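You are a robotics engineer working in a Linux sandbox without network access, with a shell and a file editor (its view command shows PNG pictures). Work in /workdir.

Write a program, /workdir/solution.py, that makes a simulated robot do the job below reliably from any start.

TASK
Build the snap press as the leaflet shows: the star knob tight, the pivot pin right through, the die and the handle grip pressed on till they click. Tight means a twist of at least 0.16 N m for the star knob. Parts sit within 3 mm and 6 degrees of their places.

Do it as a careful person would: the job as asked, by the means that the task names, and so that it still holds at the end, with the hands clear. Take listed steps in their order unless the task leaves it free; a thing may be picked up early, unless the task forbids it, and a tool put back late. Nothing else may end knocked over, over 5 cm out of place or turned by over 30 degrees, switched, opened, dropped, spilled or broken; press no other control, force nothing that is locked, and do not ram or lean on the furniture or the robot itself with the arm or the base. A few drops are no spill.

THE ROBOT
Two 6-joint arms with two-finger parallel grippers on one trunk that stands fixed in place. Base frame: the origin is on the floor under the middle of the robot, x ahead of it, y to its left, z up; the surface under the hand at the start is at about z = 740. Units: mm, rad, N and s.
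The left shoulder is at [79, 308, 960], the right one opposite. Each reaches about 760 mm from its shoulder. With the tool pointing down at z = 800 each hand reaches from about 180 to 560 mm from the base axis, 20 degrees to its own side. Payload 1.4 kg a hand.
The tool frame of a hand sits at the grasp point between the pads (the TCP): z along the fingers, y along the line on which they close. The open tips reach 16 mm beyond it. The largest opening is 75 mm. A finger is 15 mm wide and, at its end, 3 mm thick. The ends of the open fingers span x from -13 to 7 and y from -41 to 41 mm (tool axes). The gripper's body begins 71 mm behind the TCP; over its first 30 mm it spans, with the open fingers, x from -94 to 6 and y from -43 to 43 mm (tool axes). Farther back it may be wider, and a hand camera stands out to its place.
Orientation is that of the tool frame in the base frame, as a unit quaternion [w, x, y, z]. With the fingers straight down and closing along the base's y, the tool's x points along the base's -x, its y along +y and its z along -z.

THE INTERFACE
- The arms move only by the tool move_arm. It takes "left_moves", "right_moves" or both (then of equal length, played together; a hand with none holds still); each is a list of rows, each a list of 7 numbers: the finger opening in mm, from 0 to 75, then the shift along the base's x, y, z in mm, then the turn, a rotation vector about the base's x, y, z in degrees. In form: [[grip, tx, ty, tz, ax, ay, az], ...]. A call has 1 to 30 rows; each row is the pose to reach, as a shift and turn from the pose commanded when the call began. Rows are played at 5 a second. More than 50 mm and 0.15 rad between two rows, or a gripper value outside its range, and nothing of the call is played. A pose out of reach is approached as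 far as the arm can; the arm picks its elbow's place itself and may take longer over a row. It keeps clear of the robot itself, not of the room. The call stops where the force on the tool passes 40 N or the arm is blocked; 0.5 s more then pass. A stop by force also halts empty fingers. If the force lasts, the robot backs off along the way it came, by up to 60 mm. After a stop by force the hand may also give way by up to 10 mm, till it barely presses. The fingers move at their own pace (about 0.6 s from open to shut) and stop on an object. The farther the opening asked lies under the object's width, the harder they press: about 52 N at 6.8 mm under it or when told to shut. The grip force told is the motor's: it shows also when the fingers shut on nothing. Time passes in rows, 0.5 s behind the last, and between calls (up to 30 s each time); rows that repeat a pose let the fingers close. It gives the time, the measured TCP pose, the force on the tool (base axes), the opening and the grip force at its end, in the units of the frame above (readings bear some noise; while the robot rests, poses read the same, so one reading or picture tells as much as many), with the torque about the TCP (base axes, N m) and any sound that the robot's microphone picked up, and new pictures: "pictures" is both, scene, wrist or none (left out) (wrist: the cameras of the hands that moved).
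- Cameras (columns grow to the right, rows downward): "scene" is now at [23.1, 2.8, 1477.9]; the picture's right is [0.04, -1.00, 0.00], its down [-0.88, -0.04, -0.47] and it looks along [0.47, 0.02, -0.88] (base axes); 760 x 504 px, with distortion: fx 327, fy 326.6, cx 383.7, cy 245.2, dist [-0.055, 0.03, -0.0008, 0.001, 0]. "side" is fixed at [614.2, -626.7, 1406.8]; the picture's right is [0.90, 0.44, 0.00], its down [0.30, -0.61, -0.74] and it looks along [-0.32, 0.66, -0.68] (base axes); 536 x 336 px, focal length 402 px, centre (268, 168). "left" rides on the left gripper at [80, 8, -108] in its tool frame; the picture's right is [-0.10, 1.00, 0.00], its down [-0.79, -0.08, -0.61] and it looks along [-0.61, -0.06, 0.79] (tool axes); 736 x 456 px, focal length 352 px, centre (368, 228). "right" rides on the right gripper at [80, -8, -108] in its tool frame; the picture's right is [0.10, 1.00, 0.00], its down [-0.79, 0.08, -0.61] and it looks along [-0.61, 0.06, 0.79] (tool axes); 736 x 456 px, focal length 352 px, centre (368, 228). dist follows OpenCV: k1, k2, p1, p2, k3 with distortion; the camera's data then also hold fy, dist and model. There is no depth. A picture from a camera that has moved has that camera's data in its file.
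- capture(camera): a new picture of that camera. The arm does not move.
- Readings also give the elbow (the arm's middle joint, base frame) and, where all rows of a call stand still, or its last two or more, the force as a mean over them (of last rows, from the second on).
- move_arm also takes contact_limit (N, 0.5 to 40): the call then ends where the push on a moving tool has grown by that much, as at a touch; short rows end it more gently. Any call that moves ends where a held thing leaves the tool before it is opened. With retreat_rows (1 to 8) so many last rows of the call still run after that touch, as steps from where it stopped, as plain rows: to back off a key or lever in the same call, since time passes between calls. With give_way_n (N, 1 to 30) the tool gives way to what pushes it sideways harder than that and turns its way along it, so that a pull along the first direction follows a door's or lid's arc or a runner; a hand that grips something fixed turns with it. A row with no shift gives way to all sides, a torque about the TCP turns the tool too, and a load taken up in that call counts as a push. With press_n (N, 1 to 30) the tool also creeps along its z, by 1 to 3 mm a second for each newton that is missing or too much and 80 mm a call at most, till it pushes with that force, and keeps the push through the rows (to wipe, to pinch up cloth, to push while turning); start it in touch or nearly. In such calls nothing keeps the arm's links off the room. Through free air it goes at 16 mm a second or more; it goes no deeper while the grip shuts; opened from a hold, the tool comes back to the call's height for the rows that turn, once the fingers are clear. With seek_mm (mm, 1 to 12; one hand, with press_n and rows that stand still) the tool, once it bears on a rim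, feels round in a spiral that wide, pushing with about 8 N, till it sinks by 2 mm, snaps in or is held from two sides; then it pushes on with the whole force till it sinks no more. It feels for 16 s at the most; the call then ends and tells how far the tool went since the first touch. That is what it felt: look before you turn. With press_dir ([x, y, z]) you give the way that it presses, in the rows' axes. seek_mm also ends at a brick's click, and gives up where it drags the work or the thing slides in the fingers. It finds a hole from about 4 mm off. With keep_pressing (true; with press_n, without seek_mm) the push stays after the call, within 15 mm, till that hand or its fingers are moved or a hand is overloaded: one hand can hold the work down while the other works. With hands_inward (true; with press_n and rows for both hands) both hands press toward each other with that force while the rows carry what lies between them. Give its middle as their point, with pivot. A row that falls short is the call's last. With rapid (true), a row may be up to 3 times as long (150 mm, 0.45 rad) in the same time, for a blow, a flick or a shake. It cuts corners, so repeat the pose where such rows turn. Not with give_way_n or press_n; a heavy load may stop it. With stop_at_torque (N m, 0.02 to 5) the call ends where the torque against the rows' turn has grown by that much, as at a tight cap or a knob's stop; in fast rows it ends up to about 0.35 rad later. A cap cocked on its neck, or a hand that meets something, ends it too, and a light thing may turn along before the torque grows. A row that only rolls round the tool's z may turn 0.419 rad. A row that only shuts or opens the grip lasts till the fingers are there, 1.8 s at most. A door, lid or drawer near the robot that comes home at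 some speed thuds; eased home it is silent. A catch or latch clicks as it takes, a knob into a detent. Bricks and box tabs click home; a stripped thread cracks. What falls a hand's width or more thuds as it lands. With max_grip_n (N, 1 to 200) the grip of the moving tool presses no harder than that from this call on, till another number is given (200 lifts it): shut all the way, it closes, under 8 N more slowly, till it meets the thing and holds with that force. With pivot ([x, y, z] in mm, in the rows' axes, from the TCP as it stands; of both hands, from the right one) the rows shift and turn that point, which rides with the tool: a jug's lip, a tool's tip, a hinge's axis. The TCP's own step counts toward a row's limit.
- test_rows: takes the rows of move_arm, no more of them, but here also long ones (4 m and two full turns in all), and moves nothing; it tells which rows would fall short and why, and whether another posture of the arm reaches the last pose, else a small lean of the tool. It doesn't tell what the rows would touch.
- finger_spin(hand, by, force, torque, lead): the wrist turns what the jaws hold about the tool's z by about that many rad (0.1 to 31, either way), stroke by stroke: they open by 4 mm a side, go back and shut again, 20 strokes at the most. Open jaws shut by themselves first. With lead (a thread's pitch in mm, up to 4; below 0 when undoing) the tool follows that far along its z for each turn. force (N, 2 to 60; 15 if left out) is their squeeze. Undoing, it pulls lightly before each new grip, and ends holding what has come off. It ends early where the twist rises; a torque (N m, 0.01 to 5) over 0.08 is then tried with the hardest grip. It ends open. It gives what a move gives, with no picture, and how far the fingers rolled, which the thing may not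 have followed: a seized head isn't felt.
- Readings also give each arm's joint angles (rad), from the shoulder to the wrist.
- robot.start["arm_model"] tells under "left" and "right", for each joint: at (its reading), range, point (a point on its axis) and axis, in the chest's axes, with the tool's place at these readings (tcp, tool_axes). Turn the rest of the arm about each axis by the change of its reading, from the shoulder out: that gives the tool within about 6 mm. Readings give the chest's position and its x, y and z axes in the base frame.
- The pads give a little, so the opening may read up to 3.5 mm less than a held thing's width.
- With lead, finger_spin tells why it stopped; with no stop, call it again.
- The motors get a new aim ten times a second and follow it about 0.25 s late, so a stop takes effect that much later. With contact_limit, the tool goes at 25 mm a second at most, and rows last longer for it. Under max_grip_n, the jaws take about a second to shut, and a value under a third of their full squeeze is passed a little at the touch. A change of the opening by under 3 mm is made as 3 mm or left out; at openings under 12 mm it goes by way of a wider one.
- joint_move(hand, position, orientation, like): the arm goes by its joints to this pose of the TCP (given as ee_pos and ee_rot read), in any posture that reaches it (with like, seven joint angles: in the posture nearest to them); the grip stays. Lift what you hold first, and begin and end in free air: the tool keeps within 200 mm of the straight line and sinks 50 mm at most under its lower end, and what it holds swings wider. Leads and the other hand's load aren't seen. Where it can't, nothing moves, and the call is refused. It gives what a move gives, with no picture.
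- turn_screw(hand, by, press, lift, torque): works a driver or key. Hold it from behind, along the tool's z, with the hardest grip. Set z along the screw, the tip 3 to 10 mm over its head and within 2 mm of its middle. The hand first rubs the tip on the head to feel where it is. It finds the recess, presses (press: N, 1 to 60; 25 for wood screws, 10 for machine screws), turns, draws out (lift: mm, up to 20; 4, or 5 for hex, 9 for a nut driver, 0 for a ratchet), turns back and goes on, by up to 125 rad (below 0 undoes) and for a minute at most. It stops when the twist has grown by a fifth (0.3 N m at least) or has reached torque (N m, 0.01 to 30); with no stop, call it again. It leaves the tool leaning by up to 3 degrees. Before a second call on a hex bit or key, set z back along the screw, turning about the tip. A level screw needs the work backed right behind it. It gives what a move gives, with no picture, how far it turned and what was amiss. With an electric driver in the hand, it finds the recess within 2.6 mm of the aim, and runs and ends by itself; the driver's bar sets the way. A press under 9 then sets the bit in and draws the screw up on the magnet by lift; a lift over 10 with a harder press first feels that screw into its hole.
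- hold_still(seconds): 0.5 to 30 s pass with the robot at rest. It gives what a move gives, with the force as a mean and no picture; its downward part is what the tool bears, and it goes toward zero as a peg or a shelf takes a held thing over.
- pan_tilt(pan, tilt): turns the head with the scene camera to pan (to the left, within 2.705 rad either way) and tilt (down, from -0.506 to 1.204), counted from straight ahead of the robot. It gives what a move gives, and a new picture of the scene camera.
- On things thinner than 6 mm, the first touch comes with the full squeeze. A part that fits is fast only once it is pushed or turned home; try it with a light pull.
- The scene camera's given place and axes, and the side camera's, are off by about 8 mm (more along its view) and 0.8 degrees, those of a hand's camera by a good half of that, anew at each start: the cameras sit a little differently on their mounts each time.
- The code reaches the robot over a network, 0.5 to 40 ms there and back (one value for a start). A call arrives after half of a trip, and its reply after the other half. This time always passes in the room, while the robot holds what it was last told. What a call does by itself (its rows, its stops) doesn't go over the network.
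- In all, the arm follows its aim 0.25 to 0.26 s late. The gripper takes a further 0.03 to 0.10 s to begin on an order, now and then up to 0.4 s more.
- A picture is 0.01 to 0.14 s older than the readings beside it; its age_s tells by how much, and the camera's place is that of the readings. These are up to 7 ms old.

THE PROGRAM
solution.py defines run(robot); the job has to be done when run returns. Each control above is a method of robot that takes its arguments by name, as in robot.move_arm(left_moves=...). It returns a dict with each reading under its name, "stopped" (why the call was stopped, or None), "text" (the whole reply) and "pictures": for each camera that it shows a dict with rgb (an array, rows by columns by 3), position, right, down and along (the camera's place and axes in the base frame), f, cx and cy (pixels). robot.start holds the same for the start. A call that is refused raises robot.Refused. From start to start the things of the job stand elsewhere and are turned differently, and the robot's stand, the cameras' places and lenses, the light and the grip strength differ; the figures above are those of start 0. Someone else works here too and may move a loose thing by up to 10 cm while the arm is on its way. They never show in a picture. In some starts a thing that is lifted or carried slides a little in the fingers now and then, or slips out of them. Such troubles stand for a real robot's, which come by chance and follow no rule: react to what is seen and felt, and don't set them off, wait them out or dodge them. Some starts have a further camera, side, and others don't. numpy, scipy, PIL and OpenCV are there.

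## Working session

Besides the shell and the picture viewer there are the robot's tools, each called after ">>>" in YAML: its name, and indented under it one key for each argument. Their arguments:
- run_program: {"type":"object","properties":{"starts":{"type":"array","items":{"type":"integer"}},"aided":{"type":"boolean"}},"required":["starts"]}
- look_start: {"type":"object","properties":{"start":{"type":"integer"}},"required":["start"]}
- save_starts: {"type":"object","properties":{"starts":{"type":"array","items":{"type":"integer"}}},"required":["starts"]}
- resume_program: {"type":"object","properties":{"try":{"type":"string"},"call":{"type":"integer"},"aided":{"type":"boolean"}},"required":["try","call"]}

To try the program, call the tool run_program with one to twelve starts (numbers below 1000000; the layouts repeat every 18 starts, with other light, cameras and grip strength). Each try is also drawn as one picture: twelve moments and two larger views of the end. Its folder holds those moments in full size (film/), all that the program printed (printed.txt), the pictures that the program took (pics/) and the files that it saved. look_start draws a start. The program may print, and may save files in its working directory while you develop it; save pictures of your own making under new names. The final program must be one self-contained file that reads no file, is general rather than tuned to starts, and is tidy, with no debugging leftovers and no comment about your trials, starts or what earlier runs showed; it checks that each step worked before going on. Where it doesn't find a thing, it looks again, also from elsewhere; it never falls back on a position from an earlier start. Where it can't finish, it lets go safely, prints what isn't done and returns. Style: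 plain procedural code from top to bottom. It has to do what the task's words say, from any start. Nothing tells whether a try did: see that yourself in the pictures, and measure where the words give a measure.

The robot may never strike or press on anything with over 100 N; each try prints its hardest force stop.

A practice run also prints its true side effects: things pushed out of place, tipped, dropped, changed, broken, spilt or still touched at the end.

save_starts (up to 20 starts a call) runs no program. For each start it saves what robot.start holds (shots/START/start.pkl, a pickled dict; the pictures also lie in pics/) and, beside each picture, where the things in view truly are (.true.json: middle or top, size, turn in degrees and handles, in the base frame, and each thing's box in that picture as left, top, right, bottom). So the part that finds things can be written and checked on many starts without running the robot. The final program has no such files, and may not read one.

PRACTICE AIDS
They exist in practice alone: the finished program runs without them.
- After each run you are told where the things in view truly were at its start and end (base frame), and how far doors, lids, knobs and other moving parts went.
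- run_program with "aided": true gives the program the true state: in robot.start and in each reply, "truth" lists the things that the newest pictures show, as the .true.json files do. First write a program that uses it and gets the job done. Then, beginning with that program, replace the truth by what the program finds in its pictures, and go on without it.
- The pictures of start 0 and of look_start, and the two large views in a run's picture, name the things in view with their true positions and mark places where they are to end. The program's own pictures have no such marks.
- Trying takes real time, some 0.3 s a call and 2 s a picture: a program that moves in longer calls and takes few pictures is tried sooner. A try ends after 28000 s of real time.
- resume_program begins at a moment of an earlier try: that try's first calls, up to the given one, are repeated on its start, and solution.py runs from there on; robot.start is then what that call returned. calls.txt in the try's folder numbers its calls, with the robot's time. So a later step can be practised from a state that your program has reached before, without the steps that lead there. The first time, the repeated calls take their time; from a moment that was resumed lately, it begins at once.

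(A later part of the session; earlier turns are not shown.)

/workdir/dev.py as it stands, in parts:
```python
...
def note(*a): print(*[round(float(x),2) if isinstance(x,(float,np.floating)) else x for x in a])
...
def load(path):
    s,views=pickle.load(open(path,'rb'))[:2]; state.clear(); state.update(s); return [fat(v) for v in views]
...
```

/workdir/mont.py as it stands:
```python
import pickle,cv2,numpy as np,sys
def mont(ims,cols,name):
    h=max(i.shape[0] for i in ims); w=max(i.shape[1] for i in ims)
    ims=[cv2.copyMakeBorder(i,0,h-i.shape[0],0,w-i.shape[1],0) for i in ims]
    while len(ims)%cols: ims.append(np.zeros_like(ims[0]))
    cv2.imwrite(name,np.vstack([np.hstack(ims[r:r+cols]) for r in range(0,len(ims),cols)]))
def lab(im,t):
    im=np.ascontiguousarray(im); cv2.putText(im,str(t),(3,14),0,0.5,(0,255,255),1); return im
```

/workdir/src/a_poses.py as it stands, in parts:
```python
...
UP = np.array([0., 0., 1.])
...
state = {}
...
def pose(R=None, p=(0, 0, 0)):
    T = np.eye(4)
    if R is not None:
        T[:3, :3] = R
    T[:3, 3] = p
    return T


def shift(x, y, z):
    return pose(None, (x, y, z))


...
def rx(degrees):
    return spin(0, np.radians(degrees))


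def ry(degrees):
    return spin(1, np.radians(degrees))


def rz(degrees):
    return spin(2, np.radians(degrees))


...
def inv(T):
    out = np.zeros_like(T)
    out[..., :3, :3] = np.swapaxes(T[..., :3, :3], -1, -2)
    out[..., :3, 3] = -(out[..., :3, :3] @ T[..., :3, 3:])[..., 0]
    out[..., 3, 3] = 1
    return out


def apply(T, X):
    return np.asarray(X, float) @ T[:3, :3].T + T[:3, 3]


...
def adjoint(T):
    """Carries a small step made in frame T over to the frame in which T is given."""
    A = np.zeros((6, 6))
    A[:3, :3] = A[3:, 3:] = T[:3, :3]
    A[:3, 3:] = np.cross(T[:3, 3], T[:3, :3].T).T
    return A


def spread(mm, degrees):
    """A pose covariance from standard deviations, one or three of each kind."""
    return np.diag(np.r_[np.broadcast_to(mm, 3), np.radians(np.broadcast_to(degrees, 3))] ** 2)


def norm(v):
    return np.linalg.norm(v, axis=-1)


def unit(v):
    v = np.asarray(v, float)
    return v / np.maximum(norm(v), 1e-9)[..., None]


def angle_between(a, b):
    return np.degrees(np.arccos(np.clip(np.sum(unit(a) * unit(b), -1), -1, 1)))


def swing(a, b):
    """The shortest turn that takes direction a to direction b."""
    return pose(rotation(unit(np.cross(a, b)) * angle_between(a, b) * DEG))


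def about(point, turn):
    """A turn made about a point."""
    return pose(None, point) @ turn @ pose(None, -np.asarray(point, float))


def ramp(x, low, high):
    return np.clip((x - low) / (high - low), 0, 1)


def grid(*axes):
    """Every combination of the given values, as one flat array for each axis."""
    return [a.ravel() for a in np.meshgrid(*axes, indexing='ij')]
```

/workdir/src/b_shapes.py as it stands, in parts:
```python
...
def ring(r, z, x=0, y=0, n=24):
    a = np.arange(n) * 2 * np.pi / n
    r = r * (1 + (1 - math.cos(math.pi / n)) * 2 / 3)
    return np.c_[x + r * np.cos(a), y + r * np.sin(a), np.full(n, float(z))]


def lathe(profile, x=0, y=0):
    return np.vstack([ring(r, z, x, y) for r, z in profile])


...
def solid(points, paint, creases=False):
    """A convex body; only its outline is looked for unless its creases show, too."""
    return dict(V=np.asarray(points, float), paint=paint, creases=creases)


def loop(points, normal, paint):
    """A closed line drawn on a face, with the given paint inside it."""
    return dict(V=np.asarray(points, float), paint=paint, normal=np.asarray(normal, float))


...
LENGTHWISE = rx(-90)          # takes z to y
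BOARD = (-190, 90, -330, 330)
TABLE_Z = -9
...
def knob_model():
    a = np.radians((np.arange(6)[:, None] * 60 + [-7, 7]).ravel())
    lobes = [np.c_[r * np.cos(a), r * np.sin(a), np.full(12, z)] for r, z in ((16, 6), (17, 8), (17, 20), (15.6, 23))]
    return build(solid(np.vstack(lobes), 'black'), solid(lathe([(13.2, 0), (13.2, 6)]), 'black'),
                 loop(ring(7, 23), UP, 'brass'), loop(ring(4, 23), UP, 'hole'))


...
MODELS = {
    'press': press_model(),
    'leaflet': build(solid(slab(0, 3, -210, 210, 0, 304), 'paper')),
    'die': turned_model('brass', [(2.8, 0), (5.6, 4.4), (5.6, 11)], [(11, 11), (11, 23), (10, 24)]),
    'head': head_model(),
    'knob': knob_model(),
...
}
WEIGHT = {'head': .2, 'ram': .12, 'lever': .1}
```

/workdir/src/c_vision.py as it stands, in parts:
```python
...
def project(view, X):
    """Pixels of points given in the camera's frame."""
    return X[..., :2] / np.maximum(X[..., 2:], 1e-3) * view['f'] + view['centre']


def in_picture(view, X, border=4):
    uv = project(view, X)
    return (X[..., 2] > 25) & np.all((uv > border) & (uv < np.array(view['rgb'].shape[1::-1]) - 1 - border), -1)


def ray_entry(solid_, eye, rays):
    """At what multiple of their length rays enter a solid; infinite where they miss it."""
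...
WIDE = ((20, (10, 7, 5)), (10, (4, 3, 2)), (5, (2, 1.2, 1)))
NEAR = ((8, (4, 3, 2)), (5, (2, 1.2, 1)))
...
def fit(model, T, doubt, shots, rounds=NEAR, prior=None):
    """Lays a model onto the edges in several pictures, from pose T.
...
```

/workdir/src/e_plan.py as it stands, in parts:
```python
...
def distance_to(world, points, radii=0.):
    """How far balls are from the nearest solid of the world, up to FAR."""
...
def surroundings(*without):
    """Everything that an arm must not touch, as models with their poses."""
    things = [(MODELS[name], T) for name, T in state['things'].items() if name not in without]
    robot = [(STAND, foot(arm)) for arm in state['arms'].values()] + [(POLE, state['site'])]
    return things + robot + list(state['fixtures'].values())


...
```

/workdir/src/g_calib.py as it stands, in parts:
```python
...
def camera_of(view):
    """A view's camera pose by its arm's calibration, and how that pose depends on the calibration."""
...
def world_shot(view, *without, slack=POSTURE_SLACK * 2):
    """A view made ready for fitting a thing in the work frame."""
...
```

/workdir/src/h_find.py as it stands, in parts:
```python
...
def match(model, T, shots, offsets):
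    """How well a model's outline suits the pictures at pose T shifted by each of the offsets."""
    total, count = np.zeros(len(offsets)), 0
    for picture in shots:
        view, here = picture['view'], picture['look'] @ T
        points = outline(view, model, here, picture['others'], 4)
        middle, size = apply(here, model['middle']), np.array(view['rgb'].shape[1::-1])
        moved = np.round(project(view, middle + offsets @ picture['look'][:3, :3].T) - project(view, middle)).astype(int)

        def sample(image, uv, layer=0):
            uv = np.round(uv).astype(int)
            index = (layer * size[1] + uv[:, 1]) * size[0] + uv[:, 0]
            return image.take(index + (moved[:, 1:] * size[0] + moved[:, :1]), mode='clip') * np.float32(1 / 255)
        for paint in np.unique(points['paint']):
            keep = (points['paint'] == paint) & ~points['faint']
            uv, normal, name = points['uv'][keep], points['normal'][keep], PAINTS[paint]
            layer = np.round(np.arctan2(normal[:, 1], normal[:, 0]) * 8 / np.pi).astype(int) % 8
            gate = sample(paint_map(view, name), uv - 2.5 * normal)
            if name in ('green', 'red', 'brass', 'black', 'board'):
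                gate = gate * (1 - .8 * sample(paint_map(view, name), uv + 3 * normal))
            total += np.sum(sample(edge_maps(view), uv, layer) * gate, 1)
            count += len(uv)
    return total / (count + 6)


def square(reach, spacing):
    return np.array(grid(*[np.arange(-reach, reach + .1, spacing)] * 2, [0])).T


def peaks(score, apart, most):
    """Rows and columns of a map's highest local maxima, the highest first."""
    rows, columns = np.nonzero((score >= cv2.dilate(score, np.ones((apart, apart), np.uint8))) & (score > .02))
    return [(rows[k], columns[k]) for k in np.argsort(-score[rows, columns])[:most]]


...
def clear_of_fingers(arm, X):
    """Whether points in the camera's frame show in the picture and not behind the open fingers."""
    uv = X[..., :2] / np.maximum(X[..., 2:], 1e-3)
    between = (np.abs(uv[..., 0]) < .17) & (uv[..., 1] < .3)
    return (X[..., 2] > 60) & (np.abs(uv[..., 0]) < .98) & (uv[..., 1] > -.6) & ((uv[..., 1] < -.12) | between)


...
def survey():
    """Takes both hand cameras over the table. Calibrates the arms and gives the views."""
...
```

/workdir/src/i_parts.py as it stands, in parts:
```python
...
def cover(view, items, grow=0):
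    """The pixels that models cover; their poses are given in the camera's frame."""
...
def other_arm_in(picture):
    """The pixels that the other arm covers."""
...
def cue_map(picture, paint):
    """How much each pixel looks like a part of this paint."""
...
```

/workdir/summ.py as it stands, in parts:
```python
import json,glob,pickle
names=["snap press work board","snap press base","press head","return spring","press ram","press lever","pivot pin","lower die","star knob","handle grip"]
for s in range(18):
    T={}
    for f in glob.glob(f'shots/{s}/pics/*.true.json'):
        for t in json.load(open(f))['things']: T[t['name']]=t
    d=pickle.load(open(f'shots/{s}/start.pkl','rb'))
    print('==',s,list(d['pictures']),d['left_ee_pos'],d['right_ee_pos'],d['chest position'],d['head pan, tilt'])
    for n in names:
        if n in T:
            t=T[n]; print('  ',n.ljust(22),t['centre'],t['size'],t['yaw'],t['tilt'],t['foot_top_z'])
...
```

View /workdir/v/a.png

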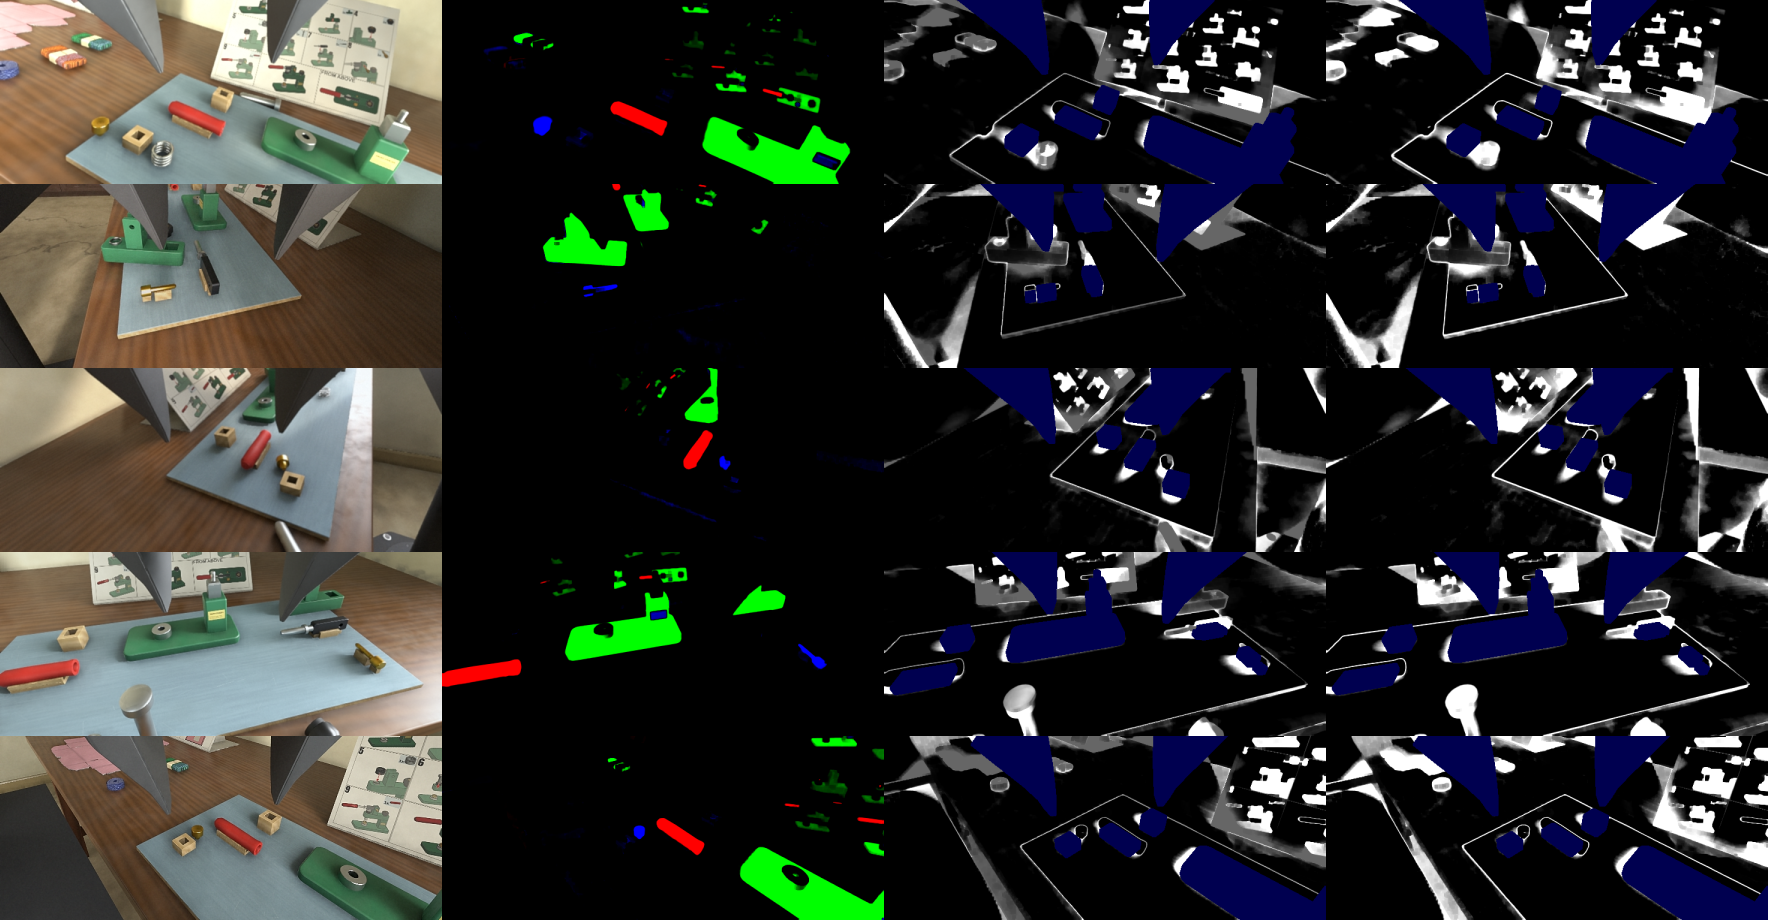

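```bash
cd /workdir && cat >> src/i_parts.py <<'E'


def cue_at(pictures, paint, points):
    """How much the pictures agree that there is something of this paint at each point."""
    total, weight = np.zeros(len(points)), np.full(len(points), .4)
    for picture in pictures:
        view = picture['view']
        if 'hidden' not in picture:
            picture['hidden'] = cover(view, picture['others'], 1) | other_arm_in(picture)
        X = apply(picture['look'], points)
        shown = np.nonzero(in_picture(view, X))[0]
        column, row = project(view, X[shown]).round().astype(int).T
        worth = ~picture['hidden'][row, column] * np.minimum(400 / X[shown, 2], 1) ** 2
        total[shown] += worth * cue_map(picture, paint)[row, column] / 255
        weight[shown] += worth
    return total / weight


def ground_under(points):
    on_board = np.all((points[..., :2] > BOARD[::2]) & (points[..., :2] < BOARD[1::2]), -1)
    return np.where(on_board, 0., TABLE_Z)


def likely_spots(name, pictures, most):
    """Places on the table where the pictures show something with a part's paint."""
    x, y = np.arange(-280, 340, 4.), np.arange(-540, 541, 4.)
    cells = np.array(grid(x, y, [0.])).T
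    cells[:, 2] = ground_under(cells) + 13
    cue = cue_at(pictures, PARTS[name]['paint'], cells) * (distance_to(surroundings(name), cells) > 2)
    cue = cv2.GaussianBlur(cue.reshape(len(x), len(y)) ** 2, (0, 0), 1.5)
    return [cells[row * len(y) + column] for row, column in peaks(cue, 11, most)]


@functools.lru_cache(None)
def probes(name):
    """Points inside a part, and points just outside it."""
    V = MODELS[name]['V']
    points = np.random.default_rng(0).uniform(V.min(0) - 10, V.max(0) + 10, (6000, 3))
    away = distance_to([(MODELS[name], np.eye(4))], points)
    return points[away < -1][:60], points[(away > 5) & (away < 9)][:60]


def likely_poses(name, pictures, spot):
    """For each way in which a part can rest, the poses near a spot that best fill what shows there."""
    model, (inside, outside) = MODELS[name], probes(name)
    radius = norm(model['V'] - model['middle']).max()
    reach, size = int(radius * .6 / 4) + 2, int(radius * 1.6 / 4) + 7
    across, heights = np.arange(-size, size + 1) * 4., np.arange(-16, 2 * radius + 12, 4.)
    voxels = np.array(grid(spot[0] + across, spot[1] + across, heights)).T
    volume = (cue_at(pictures, PARTS[name]['paint'], voxels) ** 2).astype(np.float32)
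    strides = np.array([len(across) * len(heights), len(heights), 1])
    offsets = square(reach, 1).astype(int)
    leans = np.array([np.eye(4), rx(22), rx(-22), ry(22), ry(-22)])
    guesses = []
    for rest in PARTS[name]['rests']:
        yaws = [0] if PARTS[name]['round'] and abs(rest[2, 2]) > .99 else np.arange(0, 360, 10)
        T = (leans[:, None] @ rz(yaws) @ rest @ pose(None, -model['middle'])).reshape(-1, 4, 4)
        T[:, 2, 3] -= (model['V'] @ T[:, 2, :3].T + T[:, 2, 3]).min(0) - TABLE_Z / 2
        score = np.repeat([1, .93, .93, .93, .93], len(yaws))[:, None]
        filled = []
        for points in (inside, outside):
            cell = (points @ np.swapaxes(T[:, :3, :3], 1, 2) + T[:, None, :3, 3] - [across[0], across[0], -16]) / 4
            filled.append(sum(volume[index[:, None] + offsets @ strides] for index in (cell.round().astype(int) @ strides).T))
        score = score * (filled[0] - .6 * filled[1]) / len(inside)
        for _ in range(2):
            k, j = np.unravel_index(score.argmax(), score.shape)
            guesses.append((score[k, j], pose(None, spot * [1, 1, 0] + 4 * offsets[j]) @ T[k]))
            score[np.einsum('nij,ij->n', T[:, :3, :3], T[k, :3, :3]) > 2.9] = -1
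    return guesses


def best_pictures(pictures, point, most):
    """The pictures that show a point best, from differing sides."""
    worth, sides = [], []
    for picture in pictures:
        X = apply(picture['look'], point + np.vstack([np.eye(3), -np.eye(3)]) * 12)
        X = X[in_picture(picture['view'], X)]
        eye = inv(picture['look'])[:3, 3]
        clear = np.ones(len(X), bool)
        for model, T in picture['others']:
            for solid_ in model['solids']:
                clear &= ray_entry(solid_, inv(T)[:3, 3], X @ T[:3, :3]) > .93
        worth.append(clear.sum() / norm(eye - point))
        sides.append(unit(eye - point))
    worth, chosen = np.array(worth), []
    while len(chosen) < most and worth.max(initial=0) > 0:
        k = worth.argmax()
        chosen.append(pictures[k])
        worth *= .5 + .5 * ramp(angle_between(sides, sides[k]), 0, 40)
        worth[k] = 0
    return chosen


def upright_doubt(name, T, mm, degrees):
    """A covariance for a part's pose, from deviations of its middle along the work frame's axes."""
    carry = adjoint(inv(T) @ pose(None, middle_of(name, T)))
    return carry @ spread(mm, degrees) @ carry.T


def middle_of(name, T):
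    return apply(T, MODELS[name]['middle'])


def height_over_ground(name, T):
    points = apply(T, np.vstack([MODELS[name]['V'], MODELS[name]['skin']]))
    return (points[:, 2] - ground_under(points)).min()


def fit_resting(name, T, pictures, rounds=NEAR):
    """Fits a part that lies about. Where it rests flat on the board or table, that is made use of."""
    found = fit(MODELS[name], T, upright_doubt(name, T, (8, 8, 4), (8, 8, 10)), pictures, rounds)
    for rest in PARTS[name]['rests']:
        T = found['T']
        up = rest[2, :3]
        if PARTS[name]['round']:
            up = np.r_[unit(T[2, :2]) * norm(up[:2]), up[2]]
        if angle_between(T[2, :3], up) < 9:
            T = about(middle_of(name, T), swing(T[:3, :3] @ up, UP)) @ T
            height = height_over_ground(name, T)
            if abs(height) < 3.5:
                T = shift(0, 0, -height) @ T
                flat = fit(MODELS[name], T, upright_doubt(name, T, (5, 5, .5), (.4, .4, 6)), pictures, NEAR[1:])
                if flat['score'] > found['score'] - .04:
                    return flat
    return found


def plausible(name, found):
    """How well a fit stands for the part: its outline is there, and it neither floats nor sinks in."""
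    T = found['T']
    sunk = -distance_to(surroundings(name), apply(T, probes(name)[0])).min()
    return found['score'] * ramp(height_over_ground(name, T), 25, 9) * ramp(sunk, 6, 2) * ramp(found['count'], 0, 40)


def search(name, views):
    """Finds a part in some views; gives its fit, or None."""
    pictures = [world_shot(view, name) for view in views]
    tries = []
    if 'cradle' in PARTS[name]:
        T = PARTS[name]['cradle']
        tries.append(fit(MODELS[name], T, upright_doubt(name, T, (2, 2, .7), 1.5), best_pictures(pictures, middle_of(name, T), 8)))
        if plausible(name, tries[0]) > .55:
            return tries[0]
    guesses = [guess for spot in likely_spots(name, pictures, 5) for guess in likely_poses(name, pictures, spot)]
    guesses.sort(key=lambda guess: -guess[0])
    for score, T in guesses[:8]:
        if score > .5 * guesses[0][0]:
            tries.append(fit_resting(name, T, best_pictures(pictures, middle_of(name, T), 6), WIDE[1:]))
            note('  try', name, score, middle_of(name, T), plausible(name, tries[-1]), middle_of(name, tries[-1]['T']), angle_between(UP, tries[-1]['T'][:3, 2]))  #DBG
    found = max(tries, key=lambda found: plausible(name, found), default=None)
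    if found is None or plausible(name, found) < .3:
        return None
    return fit_resting(name, found['T'], best_pictures(pictures, middle_of(name, found['T']), 10))


def find_leaflet(views):
    """Finds the leaflet that stands behind the board, so that the arms keep off it."""
    model, offsets = MODELS['leaflet'], square(60, 5)
    pictures, guesses = [world_shot(view, 'leaflet') for view in views], []
    for x, y, yaw in zip(*grid([170, 290], np.arange(-240, 241, 120), np.arange(-40, 41, 4))):
        T = shift(x, y, TABLE_Z) @ rz(yaw) @ ry(30)
        score = match(model, T, pictures[:1], offsets)
        guesses.append((score.max(), pose(None, offsets[score.argmax()]) @ T))
    guesses.sort(key=lambda guess: -guess[0])
    tries = [fit(model, T, upright_doubt('leaflet', T, (15, 15, 1), (.2, .2, 4)), pictures, WIDE) for _, T in guesses[:5]]
    found = max(tries, key=merit)
    note('leaflet', np.array([g[0] for g in guesses[:5]]), np.array([t['score'] for t in tries]), found['T'][:3, 3], bearing_of(found['T']))  #DBG
    return found['T'] if found['score'] > .2 else None
def bearing_of(T): return np.degrees(np.arctan2(T[1, 0], T[0, 0]))  #DBG
E
python3 - <<'E'
s=open('/workdir/src/b_shapes.py').read()
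s=s.replace("WEIGHT = {'head': .2, 'ram': .12, 'lever': .1}\n","""WEIGHT = {'head': .2, 'ram': .12, 'lever': .1}

# A part's main paint, whether it is round about its z, how it can rest, and where its cradle holds it.
PARTS = {
    'head': dict(paint='green', round=False, rests=[ry(0), ry(90), ry(-90)]),
    'grip': dict(paint='red', round=True, rests=[ry(90), ry(0)], cradle=shift(-50, 170, 17) @ LENGTHWISE),
    'lever': dict(paint='black', round=False, rests=[rx(2.5) @ ry(90), rx(2.5) @ ry(-90), ry(0)], cradle=shift(-55, -290.5, 20)),
    'pin': dict(paint='brass', round=True, rests=[ry(83.5), ry(180)], cradle=shift(-110, -280, 17.5) @ ry(-90)),
    'die': dict(paint='brass', round=True, rests=[ry(0), ry(56), ry(90), ry(180)]),
    'knob': dict(paint='black', round=True, rests=[ry(0), ry(90), ry(180)]),
    'ram': dict(paint='steel', round=True, rests=[ry(0), ry(85.2), ry(180)]),
    'spring': dict(paint='coil', round=True, rests=[ry(0), ry(90)]),
}
""")
open('/workdir/src/b_shapes.py','w').write(s)
s=open('/workdir/src/h_find.py').read()
s=s.replace("if name in ('green', 'red', 'brass', 'black', 'board'):","if name in ('green', 'red', 'brass', 'black', 'board', 'paper'):")
open('/workdir/src/h_find.py','w').write(s)
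s=open('/workdir/dev.py').read()
s+='''
import json
LONG={'head':'press head','spring':'return spring','ram':'press ram','lever':'press lever','pin':'pivot pin','die':'lower die','knob':'star knob','grip':'handle grip'}
def truth(start):
    T={}
    for f in glob.glob(f'/workdir/shots/{start%18}/pics/*.true.json'):
        for t in json.load(open(f))['things']: T[t['name']]=t
    o=np.array(T['snap press work board']['centre'])+[50,0,0]; o[2]=749
    return {k:(np.array(T[n]['centre'])-o,T[n]['tilt'],T[n]['yaw']) for k,n in LONG.items()}
'''
open('/workdir/dev.py','w').write(s)
E
cat > t11.py <<'E'
from dev import *
import dev,sys
verbose=len(sys.argv)>2
if not verbose: dev.note=lambda *a: print(*a) if a[0]=='leaflet' else None
for r in sys.argv[1].split(','):
    d=glob.glob(f'runs/01[01]_start{r}')[0]; views=load(d+'/survey.pkl'); tr=truth(int(r)); t0=time.time()
    state['fixtures']={'table':state['fixtures']['table']}
    state['things']['leaflet']=find_leaflet(views[:1]); line=[]
    for name in PARTS:
        f=search(name,views)
        if f is None: line.append(name+' NONE'); continue
        state['things'][name]=f['T']; e=middle_of(name,f['T'])-tr[name][0]
        line.append('%s %.2f e%.1f t%.0f/%d'%(name,f['score'],norm(e),angle_between(UP,f['T'][:3,2]),tr[name][1]))
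    print(r,'%.0fs'%(time.time()-t0),' | '.join(line))
E
python3 t11.py 30 v
```

```text
leaflet [0.38 0.35 0.32 0.27 0.26] [0.34 0.34 0.34 0.34 0.34] [162.67  57.83  -8.89] 8.66
  try head 0.58 [-160.  -60.   39.] 0.64 [-164.11  -57.01   42.73] 0.14
  try head 0.52 [-188.  -60.   39.] 0.32 [-188.15  -67.18   42.98] 0.29
  try head 0.5 [-156.   -72.    14.5] 0.15 [-156.61  -78.18   18.05] 88.96
  try head 0.48 [-180.   -24.    14.5] 0.26 [-175.49  -29.93   13.01] 91.27
  try head 0.46 [-152.   -76.    14.5] 0.21 [-152.69  -82.65   14.63] 88.72
  try head 0.43 [-160.   -72.    14.5] 0.08 [-155.18  -71.29   15.01] 89.47
  try lever 0.43 [-184.    -84.      4.12] 0.0 [-184.74  -84.      1.57] 73.83
  try lever 0.42 [-188.    -84.      4.12] 0.11 [-187.88  -84.84   -0.85] 101.69
  try lever 0.42 [-172.  -156.     7.5] 0.06 [-176.49 -150.15   11.79] 0.12
  try lever 0.41 [-184.   -156.      4.12] 0.28 [-183.79 -153.94   -0.41] 76.0
  try lever 0.39 [-196.  -156.     7.5] 0.12 [-194.54 -148.64    9.34] 14.0
  try lever 0.39 [-184.   -156.      4.12] 0.26 [-183.91 -159.33   -0.63] 97.98
  try lever 0.37 [-100.   -244.      4.12] 0.1 [ -97.93 -245.02    4.11] 84.76
  try lever 0.37 [-100.   -244.      4.12] 0.1 [ -97.93 -245.02    4.11] 84.76
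  try die 0.69 [-144.   324.     7.5] 0.66 [-144.3   323.67   11.86] 0.04
  try die 0.63 [-144.    328.      6.98] 0.57 [-144.3   325.29   11.17] 15.01
  try die 0.63 [-144.    324.      7.68] 0.66 [-144.32  323.64   11.86] 0.04
  try die 0.63 [-140.    324.      6.87] 0.45 [-142.61  323.1    11.91] 23.1
  try die 0.59 [-140.    324.      9.82] 0.41 [-142.46  321.29   15.41] 111.79
  try die 0.59 [-144.    324.      9.82] 0.45 [-145.06  319.68   17.46] 114.36
  try die 0.52 [-144.    328.     10.39] 0.46 [-144.35  325.11   19.97] 163.26
  try die 0.51 [-144.    328.     10.39] 0.48 [-145.5   324.02   20.65] 160.48
  try knob 0.52 [-140.   -256.     12.37] 0.18 [-137.46 -257.88    6.79] 96.44
  try knob 0.51 [-132. -256.    7.] 0.19 [-136.44 -260.75    6.97] 171.36
  try knob 0.5 [-140. -256.    7.] 0.1 [-138.63 -260.47    5.63] 6.6
  try knob 0.5 [-136.   -256.     12.37] 0.15 [-136.34 -261.2     5.61] 87.23
  try knob 0.48 [-184. -136.    7.] 0.5 [-185.8  -143.     12.02] 179.95
  try knob 0.48 [-136.   -260.     11.54] 0.14 [-137.18 -261.79    8.01] 158.53
  try knob 0.47 [-132.    240.     12.37] 0.24 [-131.88  239.34    9.66] 104.54
  try knob 0.46 [-188.   -132.     12.37] 0.37 [-186.58 -141.37   12.46] 87.69
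  try ram 0.72 [ 96.  132.    7.1] 0.67 [100.65 131.84   2.92] 85.09
  try ram 0.68 [ 96.   132.     7.21] 0.67 [ 99.94 131.95   3.79] 85.13
  try ram 0.48 [ 304.  -132.     7.1] 0.41 [ 309.59 -124.48    5.51] 88.79
  try ram 0.46 [ -56.   -248.     22.19] 0.29 [ -55.36 -252.5    17.29] 107.28
  try ram 0.45 [ 292.   -132.      9.54] 0.43 [ 292.64 -126.36    2.55] 85.16
  try ram 0.45 [ -52.   -232.     20.16] 0.21 [ -53.5  -232.75   19.17] 64.65
  try ram 0.44 [-132.   260.     7.1] 0.0 [-135.35  264.26    8.81] 88.23
  try ram 0.43 [-132.    260.      7.21] 0.05 [-134.43  264.47    6.95] 85.53
  try spring 0.63 [-132.    240.      9.58] 0.37 [-131.51  241.43    5.6 ] 78.51
  try spring 0.63 [-132.    228.      9.58] 0.52 [-133.65  226.38   10.17] 77.89
  try spring 0.62 [ -48.   -228.      9.58] 0.28 [ -48.41 -229.52    6.39] 86.38
  try spring 0.61 [-132.   232.     5.5] 0.6 [-133.54  226.37    9.78] 0.02
  try spring 0.58 [ -48.   -228.     11.67] 0.28 [ -46.47 -230.25    8.39] 107.08
  try spring 0.57 [-136.   -256.      9.58] 0.22 [-133.77 -264.79    3.66] 83.96
  try spring 0.56 [-136.  -256.     5.5] 0.23 [-138.62 -262.06    4.98] 6.28
  try spring 0.56 [-132.   -256.      9.58] 0.13 [-135.52 -261.93    7.82] 94.44
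30 10s head 0.64 e1.0 t0/0 | grip 0.75 e0.4 t90/90 | lever NONE | pin 0.60 e1.1 t91/90 | die 0.64 e0.7 t0/0 | knob 0.53 e1.1 t180/0 | ram 0.66 e0.5 t85/85 | spring 0.57 e0.9 t12/0
```

```bash
cd /workdir && cat > t9.py <<'E'
from dev import *
import sys
out=[]
for name,rs in (('spring',('010_start18','010_start19','011_start29','011_start31','011_start30','011_start26')),('knob',('011_start21','011_start21','010_start18','011_start30','011_start26','011_start23'))):
  for j,r in enumerate(rs):
    p=truth(int(r[-2:]))[name][0]; L_=[]
    for v in load(f'runs/{r}/survey.pkl')[1:]:
        L=inv(camera_of(v)[0]); X=apply(L,p)
        if clear_of_fingers(None,X):
                uv=project(v,X); R=30*v['f']/X[2]
                im=cv2.warpAffine(v['rgb'][:,:,::-1],np.array([[-100/R,0,100+uv[0]*100/R],[0,-100/R,100+uv[1]*100/R]]),(200,200),flags=cv2.INTER_CUBIC)
                L_.append((norm(X),lab(im,'%s %.0f'%(r[-2:],norm(X)))))
    L_=[im for d,im in sorted(L_,key=lambda x:x[0])]; L_=L_[4:] if name=='knob' and j==1 else L_
    out+=(L_+[np.zeros((200,200,3),np.uint8)]*4)[:4]
mont(out,8,'v/a.png')
E
python3 t9.py; ls runs/005_start12/pics | head -60
```

```text
000_left.json
000_left.png
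000_right.json
000_right.png
000_scene.json
000_scene.png
000_side.json
000_side.png
004_right.json
004_right.png
009_right.json
009_right.png
014_right.json
014_right.png
019_right.json
019_right.png
024_right.json
024_right.png
028_right.json
028_right.png
033_right.json
033_right.png
038_right.json
038_right.png
043_right.json
043_right.png
048_right.json
048_right.png
052_right.json
052_right.png
057_right.json
057_right.png
062_right.json
062_right.png
068_right.json
068_right.png
073_right.json
073_right.png
078_right.json
078_right.png
083_right.json
083_right.png
087_right.json
087_right.png
092_right.json
092_right.png
098_right.json
098_right.png
102_right.json
102_right.png
107_right.json
107_right.png
112_right.json
112_right.png
118_left.json
118_left.png
122_left.json
122_left.png
127_left.json
127_left.png
```

View /workdir/v/a.png

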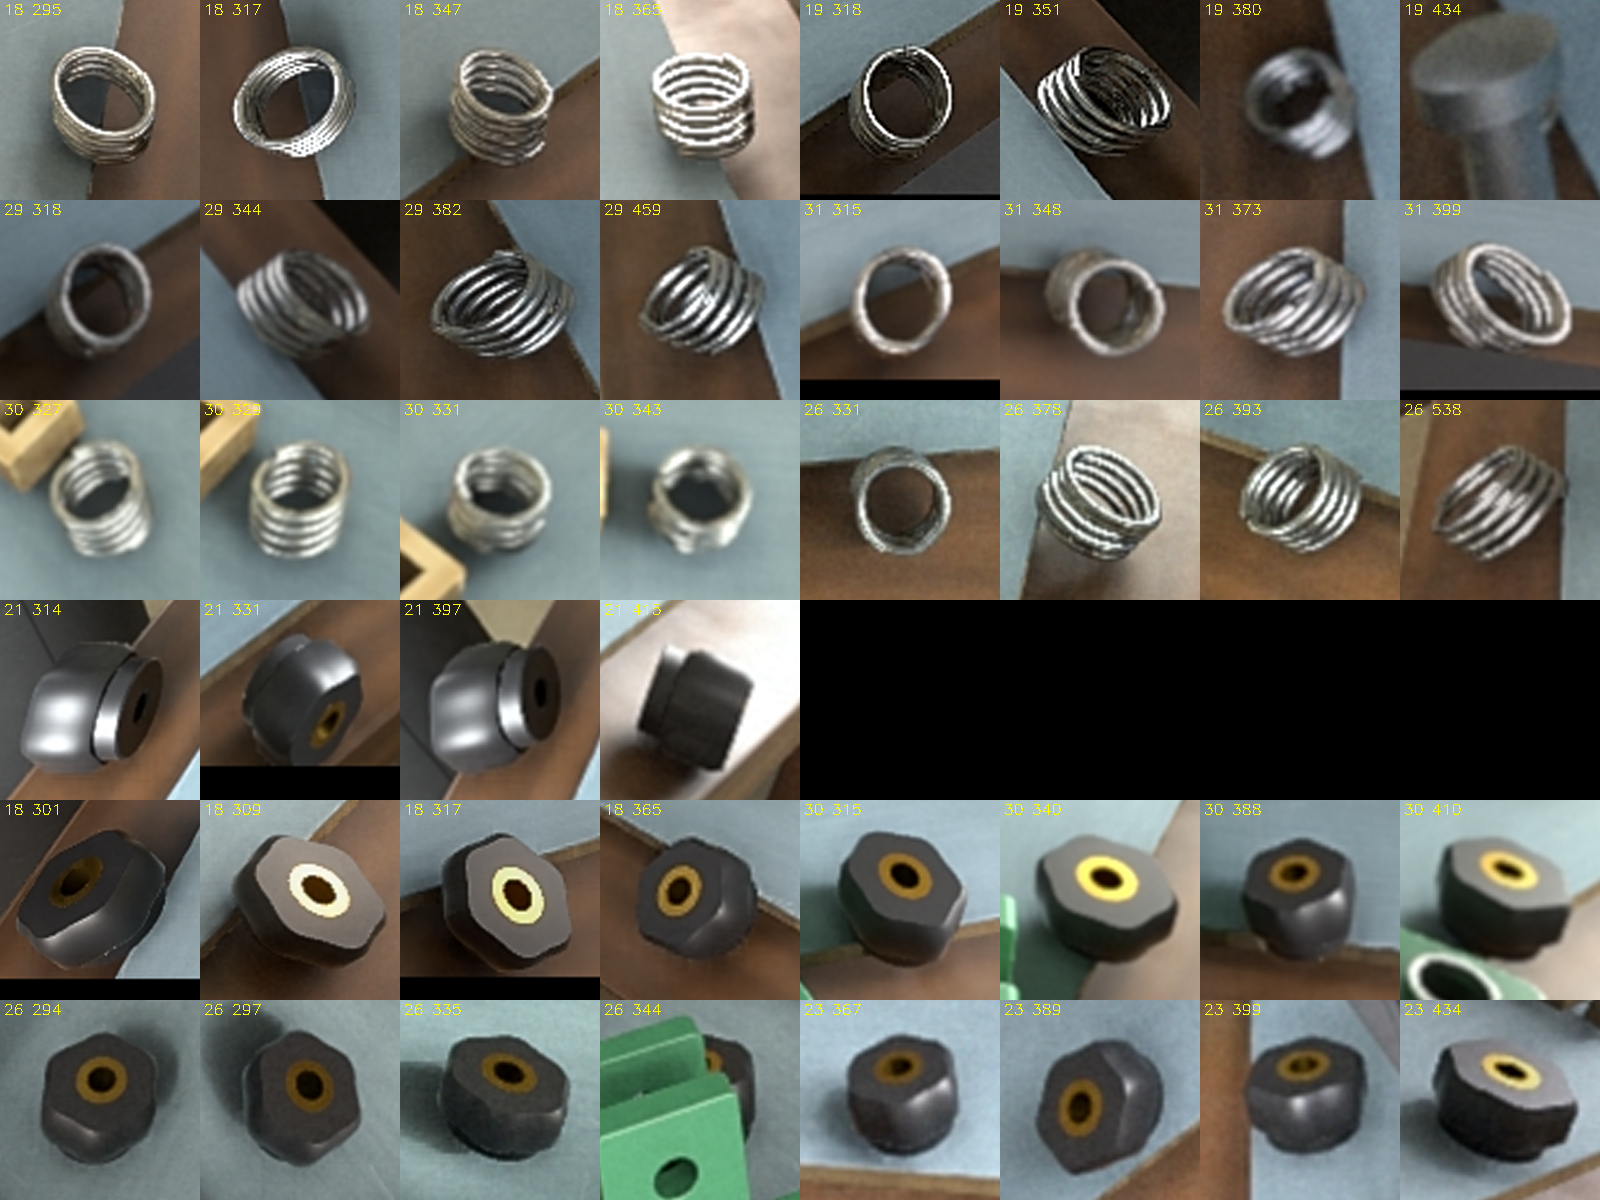

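```bash
cd /workdir && python3 - <<'E'
s=open('src/b_shapes.py').read()
s=s.replace("""solid(lathe([(13.2, 0), (13.2, 6)]), 'black'),
                 loop(ring(7, 23), UP, 'brass'), loop(ring(4, 23), UP, 'hole'))""","""solid(lathe([(13.2, 0), (13.2, 6)]), 'steel'),
                 loop(ring(7, 23), UP, 'brass'), loop(ring(4, 23), UP, 'hole'), loop(ring(4, 0), -UP, 'hole'))""")
s=s.replace("'knob': dict(paint='black', round=True, rests=[ry(0), ry(90), ry(180)]),","'knob': dict(paint='black', round=True, rests=[ry(0), rz(30), ry(90), ry(90) @ rz(30), ry(180), ry(180) @ rz(30)]),")
open('src/b_shapes.py','w').write(s)
s=open('src/i_parts.py').read()
a=s.index('def fit_resting('); b=s.index('def find_leaflet')
s=s[:a]+'''def fit_resting(name, T, pictures, rounds=NEAR):
    """Fits a part that lies about. Where it rests flat on the board or table, that is made use of."""
    found = fit(MODELS[name], T, upright_doubt(name, T, (8, 8, 4), (8, 8, 10)), pictures, rounds)
    astride = np.ptp(ground_under(apply(found['T'], MODELS[name]['V'] * 1.1 - MODELS[name]['middle'] * .1))) > 0
    found['likely'] = .93 if astride else .8
    T = found['T']
    ups = np.array([rest[2, :3] for rest in PARTS[name]['rests']])
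    if PARTS[name]['round']:
        ups[:, :2] = unit(T[2, :2]) * norm(ups[:, :2])[:, None]
    up = ups[angle_between(T[2, :3], ups).argmin()]
    if angle_between(T[2, :3], up) < 15:
        T = about(middle_of(name, T), swing(T[:3, :3] @ up, UP)) @ T
        height = height_over_ground(name, T)
        if abs(height) < 4.5:
            T = shift(0, 0, -height) @ T
            flat = fit(MODELS[name], T, upright_doubt(name, T, (5, 5, .5), (.4, .4, 10)), pictures, NEAR[1:])
            if flat['score'] > found['score'] * found['likely']:
                return dict(flat, likely=1)
    return found


def plausible(name, found):
    """How well a fit stands for the part: its outline is there, and it neither floats nor sinks in."""
    T = found['T']
    sunk = -distance_to(surroundings(name), apply(T, probes(name)[0])).min()
    return (found['score'] * found['likely'] * ramp(height_over_ground(name, T), 25, 9) * ramp(sunk, 6, 2)
            * ramp(found['count'], 0, 40))


def search(name, views):
    """Finds a part in some views; gives its fit, or None."""
    pictures = [world_shot(view, name) for view in views]
    if 'cradle' in PARTS[name]:
        T = PARTS[name]['cradle']
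        found = fit(MODELS[name], T, upright_doubt(name, T, (2, 2, .7), 1.5), best_pictures(pictures, middle_of(name, T), 8))
        note('  cradle', name, found['score'])  #DBG
        if found['score'] > .42:
            return found
    spots = [sorted(likely_poses(name, pictures, spot), key=lambda guess: -guess[0]) for spot in likely_spots(name, pictures, 8)]
    tries = []
    for guesses in sorted(spots, key=lambda guesses: -guesses[0][0])[:5]:
        chosen = best_pictures(pictures, middle_of(name, guesses[0][1]), 6)
        fits = [fit_resting(name, T, chosen, WIDE[1:]) for _, T in guesses[:3]]
        tries.append((max(plausible(name, found) for found in fits), fits, guesses[3:], chosen))
        note('  try', name, guesses[0][0], middle_of(name, guesses[0][1]), tries[-1][0])  #DBG
        if tries[-1][0] > .55:
            break
    if not tries:
        return None
    _, fits, guesses, chosen = max(tries, key=lambda t: t[0])
    fits += [fit_resting(name, T, chosen, WIDE[1:]) for _, T in guesses]
    found = max(fits, key=lambda found: plausible(name, found) * found['count'] ** .3)
    note('  all', name, [(round(float(plausible(name, f)), 2), f['count'], int(angle_between(UP, f['T'][:3, 2]))) for f in fits])  #DBG
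    if plausible(name, found) < .33:
        return None
    return fit_resting(name, found['T'], best_pictures(pictures, middle_of(name, found['T']), 10))


'''+s[b:]
open('src/i_parts.py','w').write(s)
E
(python3 t11.py 18,19,20,21,23,24 > v/o1.txt &  python3 t11.py 26,27,29,30,31,33,34 > v/o2.txt; wait); cat v/o1.txt v/o2.txt
```

```text
leaflet [0.5  0.42 0.35 0.32 0.31] [0.5 0.5 0.5 0.5 0.5] [178.57 -41.81  -8.97] -10.36499049978906
18 16s head 0.72 e1.4 t90/90 | grip 0.70 e0.6 t90/90 | lever 0.70 e0.5 t0/90 | pin 0.73 e0.7 t91/90 | die 0.63 e0.8 t0/0 | knob 0.43 e197.5 t159/23 | ram 0.69 e0.9 t0/0 | spring 0.40 e198.5 t90/0
leaflet [0.45 0.41 0.28 0.25 0.24] [0.44 0.44 0.45 0.44 0.44] [183.47 -83.69  -9.07] 10.257492670851498
19 17s head 0.67 e0.7 t0/0 | grip 0.73 e0.3 t90/90 | lever 0.63 e0.6 t1/90 | pin 0.53 e1.0 t90/90 | die 0.74 e0.7 t0/0 | knob NONE | ram 0.61 e1.2 t0/0 | spring 0.67 e0.8 t19/21
leaflet [0.48 0.47 0.4  0.35 0.35] [0.59 0.59 0.59 0.59 0.59] [131.71  55.42  -9.  ] 3.9260490846138327
20 18s head 0.75 e1.6 t26/26 | grip 0.75 e0.8 t90/90 | lever 0.72 e0.7 t0/90 | pin 0.61 e1.2 t91/90 | die 0.62 e0.9 t0/0 | knob 0.72 e0.3 t0/0 | ram 0.76 e0.5 t0/0 | spring 0.76 e1.4 t0/0
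leaflet [0.54 0.44 0.44 0.34 0.32] [0.52 0.52 0.52 0.52 0.52] [183.03   9.28  -8.93] -4.076360130801856
21 15s head 0.74 e0.8 t0/0 | grip 0.72 e0.6 t90/90 | lever 0.67 e0.6 t0/90 | pin 0.62 e1.2 t91/90 | die 0.71 e1.1 t0/0 | knob 0.41 e255.4 t169/90 | ram 0.64 e1.0 t0/0 | spring 0.46 e253.2 t90/0
leaflet [0.44 0.37 0.3  0.29 0.24] [0.4 0.4 0.4 0.4 0.4] [168.25  31.73  -8.98] -11.505220073956224
23 15s head 0.64 e0.7 t0/0 | grip 0.72 e0.6 t90/90 | lever 0.72 e0.8 t0/90 | pin 0.53 e1.0 t90/90 | die 0.63 e0.8 t0/0 | knob 0.64 e0.5 t0/0 | ram 0.66 e0.7 t0/0 | spring 0.65 e0.7 t0/0
leaflet [0.42 0.33 0.24 0.23 0.22] [0.4 0.4 0.4 0.4 0.2] [181.85  80.94  -8.88] -7.459142032399513
24 12s head 0.63 e0.9 t5/5 | grip 0.72 e0.2 t90/90 | lever 0.60 e1.1 t2/90 | pin 0.54 e1.2 t90/90 | die 0.42 e0.7 t56/57 | knob 0.65 e0.4 t0/0 | ram 0.67 e0.6 t0/0 | spring 0.75 e1.1 t0/0
leaflet [0.47 0.35 0.35 0.24 0.24] [0.42 0.42 0.42 0.21 0.42] [179.17  -6.5   -8.93] 11.608672136659132
26 16s head 0.66 e0.6 t0/0 | grip 0.73 e0.5 t90/90 | lever 0.75 e0.6 t1/90 | pin 0.62 e1.1 t91/90 | die 0.68 e0.9 t0/0 | knob 0.70 e0.4 t0/0 | ram 0.69 e0.7 t0/0 | spring 0.67 e1.5 t27/21
leaflet [0.5  0.39 0.38 0.29 0.25] [0.45 0.45 0.45 0.45 0.45] [193.7   17.8   -8.92] -15.652184773546413
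27 18s head 0.61 e1.3 t16/16 | grip 0.76 e0.4 t90/90 | lever 0.65 e0.7 t1/90 | pin 0.64 e0.7 t90/90 | die 0.67 e0.7 t0/0 | knob 0.69 e0.4 t0/0 | ram 0.72 e0.7 t0/0 | spring 0.54 e3.5 t90/0
leaflet [0.39 0.3  0.29 0.29 0.28] [0.35 0.35 0.35 0.35 0.35] [163.93  69.55  -8.92] 11.9668314186885
29 12s head 0.55 e0.9 t0/0 | grip 0.67 e0.5 t90/90 | lever 0.70 e0.2 t0/90 | pin 0.60 e0.7 t90/90 | die 0.65 e0.7 t0/0 | knob 0.66 e0.4 t0/0 | ram 0.57 e0.4 t0/0 | spring 0.62 e1.8 t39/25
leaflet [0.38 0.35 0.32 0.27 0.26] [0.34 0.34 0.34 0.34 0.34] [162.67  57.83  -8.89] 8.661268952261995
30 12s head 0.64 e1.0 t0/0 | grip 0.75 e0.4 t90/90 | lever 0.67 e0.6 t1/90 | pin 0.60 e1.1 t91/90 | die 0.66 e0.8 t0/0 | knob 0.64 e0.3 t0/0 | ram 0.67 e0.5 t85/85 | spring 0.61 e0.7 t15/0
leaflet [0.43 0.39 0.32 0.29 0.24] [0.38 0.39 0.38 0.38 0.38] [202.54  -7.1   -8.87] -1.2893385351474052
31 10s head 0.67 e1.5 t90/90 | grip 0.75 e0.4 t90/90 | lever 0.57 e1.0 t1/90 | pin 0.59 e1.2 t91/90 | die 0.71 e0.4 t0/0 | knob 0.69 e0.3 t0/0 | ram 0.48 e249.0 t85/0 | spring 0.62 e0.6 t34/28
leaflet [0.6  0.55 0.47 0.38 0.35] [0.58 0.58 0.58 0.58 0.58] [167.36 -32.04  -8.92] 9.216005914436494
33 14s head 0.72 e1.1 t0/0 | grip 0.75 e0.4 t90/90 | lever 0.79 e0.7 t1/90 | pin 0.73 e0.6 t90/90 | die 0.64 e0.5 t0/0 | knob 0.71 e0.4 t0/0 | ram 0.34 e466.6 t85/0 | spring 0.67 e1.8 t19/0
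leaflet [0.5  0.44 0.36 0.3  0.28] [0.51 0.51 0.51 0.51 0.51] [156.78 -31.81  -9.  ] 2.6333069786314494
34 13s head 0.72 e0.8 t0/0 | grip 0.80 e0.4 t90/90 | lever 0.67 e0.5 t0/90 | pin 0.60 e0.5 t90/90 | die 0.63 e0.4 t90/90 | knob 0.73 e0.4 t0/0 | ram 0.40 e753.0 t85/85 | spring 0.56 e0.7 t105/0
```

```bash
cd /workdir && cat > t12.py <<'E'
from dev import *
import dev,sys
ims=[]
for r,name in ((18,'knob'),(19,'knob'),(21,'knob'),(31,'ram'),(33,'ram'),(34,'ram')):
    d=glob.glob(f'runs/01[01]_start{r}')[0]; views=load(d+'/survey.pkl'); tr=truth(int(r))
    state['fixtures']={'table':state['fixtures']['table']}
    dev.note=lambda *a:None
    state['things']['leaflet']=find_leaflet(views[:1])
    for n in PARTS:
        if n==name: break
        f=search(n,views)
        if f: state['things'][n]=f['T']
    dev.note=note; print(r,name,tr[name]); search(name,views)
    pictures=[world_shot(v,name) for v in views]
    x, y = np.arange(-280, 340, 4.), np.arange(-540, 541, 4.)
    cells = np.array(grid(x, y, [0.])).T; cells[:, 2] = ground_under(cells) + 13
    cue = cue_at(pictures, PARTS[name]['paint'], cells).reshape(len(x),len(y))
    im=cv2.cvtColor(cv2.resize((cue*255).astype(np.uint8),None,fx=2,fy=2),cv2.COLOR_GRAY2BGR)
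    cv2.circle(im,(int((tr[name][0][1]+540)/2),int((tr[name][0][0]+280)/2)),16,(0,0,255),1)
    ims.append(lab(im[::-1,::-1],f'{r} {name}'))
mont(ims,3,'v/a.png')
E
python3 t12.py
```

```text
18 knob (array([-203., -137.,    7.]), 23, -174.0)
  try knob 0.4 [-184.     68.     11.15] 0.36
  try knob 0.4 [-12.   116.    11.15] 0.08
  try knob 0.39 [-192.   -128.     11.15] 0.17
  try knob 0.34 [-48.   276.    12.37] 0.01
  try knob 0.32 [-144.   -260.     11.15] 0.12
  all knob [(0.25, 284, 87), (0.31, 265, 96), (0.36, 318, 165), (0.3, 275, 89), (0.27, 278, 85), (0.21, 326, 17), (0.35, 317, 168), (0.25, 313, 22), (0.33, 316, 148), (0.32, 316, 151), (0.24, 297, 26), (0.25, 296, 27)]
19 knob (array([-209., -129.,    2.]), 0, 75.0)
  try knob 0.5 [ 36. 232.   7.] 0.12
  try knob 0.44 [-140.   -260.     11.15] 0.15
  try knob 0.43 [-20.   116.    11.15] 0.13
  try knob 0.36 [-44. 272.   7.] 0.03
  try knob 0.32 [  88.   -168.     11.15] 0.11
  all knob [(0.14, 178, 90), (0.11, 181, 86), (0.15, 189, 94), (0.16, 210, 126), (0.13, 165, 164), (0.12, 199, 171), (0.05, 203, 155), (0.13, 200, 147), (0.04, 235, 0), (0.08, 198, 16), (0.09, 208, 23), (0.0, 208, 25)]
21 knob (array([-221., -138.,    7.]), 90, -76.0)
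  try knob 0.49 [-180.  120.    7.] 0.38
  try knob 0.48 [-224.   -128.     11.15] 0.25
  try knob 0.48 [-128.    296.     11.15] 0.14
  try knob 0.42 [-140. -260.    7.] 0.19
  try knob 0.42 [  36.   -204.     11.15] 0.1
  all knob [(0.37, 232, 174), (0.38, 229, 176), (0.28, 197, 92), (0.37, 224, 155), (0.27, 210, 90), (0.32, 200, 96), (0.22, 245, 11), (0.21, 252, 12), (0.26, 199, 74), (0.33, 234, 147), (0.23, 224, 29), (0.21, 225, 33)]
31 ram (array([ 62., 146.,  45.]), 0, -94.0)
  try ram 0.47 [ 260.  -220.     7.1] 0.29
  try ram 0.45 [296.  200.    7.1] 0.46
  try ram 0.4 [ 48.   556.    22.44] 0.44
  try ram 0.35 [-196.   160.     7.1] 0.27
  try ram 0.32 [  0.  108.    7.1] 0.05
  all ram [(0.46, 72, 85), (0.36, 52, 85), (0.15, 47, 173), (0.2, 63, 162), (0.35, 52, 0), (0.25, 40, 21)]
33 ram (array([-215.,  143.,   36.]), 0, -31.0)
  try ram 0.57 [-156.   -12.     7.1] 0.2
  try ram 0.5 [-140.   -44.     7.1] 0.07
  try ram 0.46 [204.  184.    7.1] 0.34
  try ram 0.41 [196.  280.    7.1] 0.34
  try ram 0.39 [248.  192.    7.1] 0.36
  all ram [(0.36, 97, 85), (0.25, 68, 85), (0.21, 126, 176), (0.23, 64, 152), (0.1, 178, 19), (0.12, 120, 17)]
34 ram (array([-161.,  369.,    2.]), 85, 45.0)
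  try ram 0.63 [-164.   364.     7.1] 0.41
  try ram 0.63 [-164.   364.     7.1] 0.41
  try ram 0.45 [196.  184.    7.1] 0.37
  try ram 0.42 [-24.  560.    7.1] 0.21
  try ram 0.38 [ 308.   -228.      7.21] 0.44
  all ram [(0.44, 74, 85), (0.42, 76, 85), (0.19, 71, 177), (0.1, 116, 157), (0.17, 103, 0), (0.18, 104, 0)]
```

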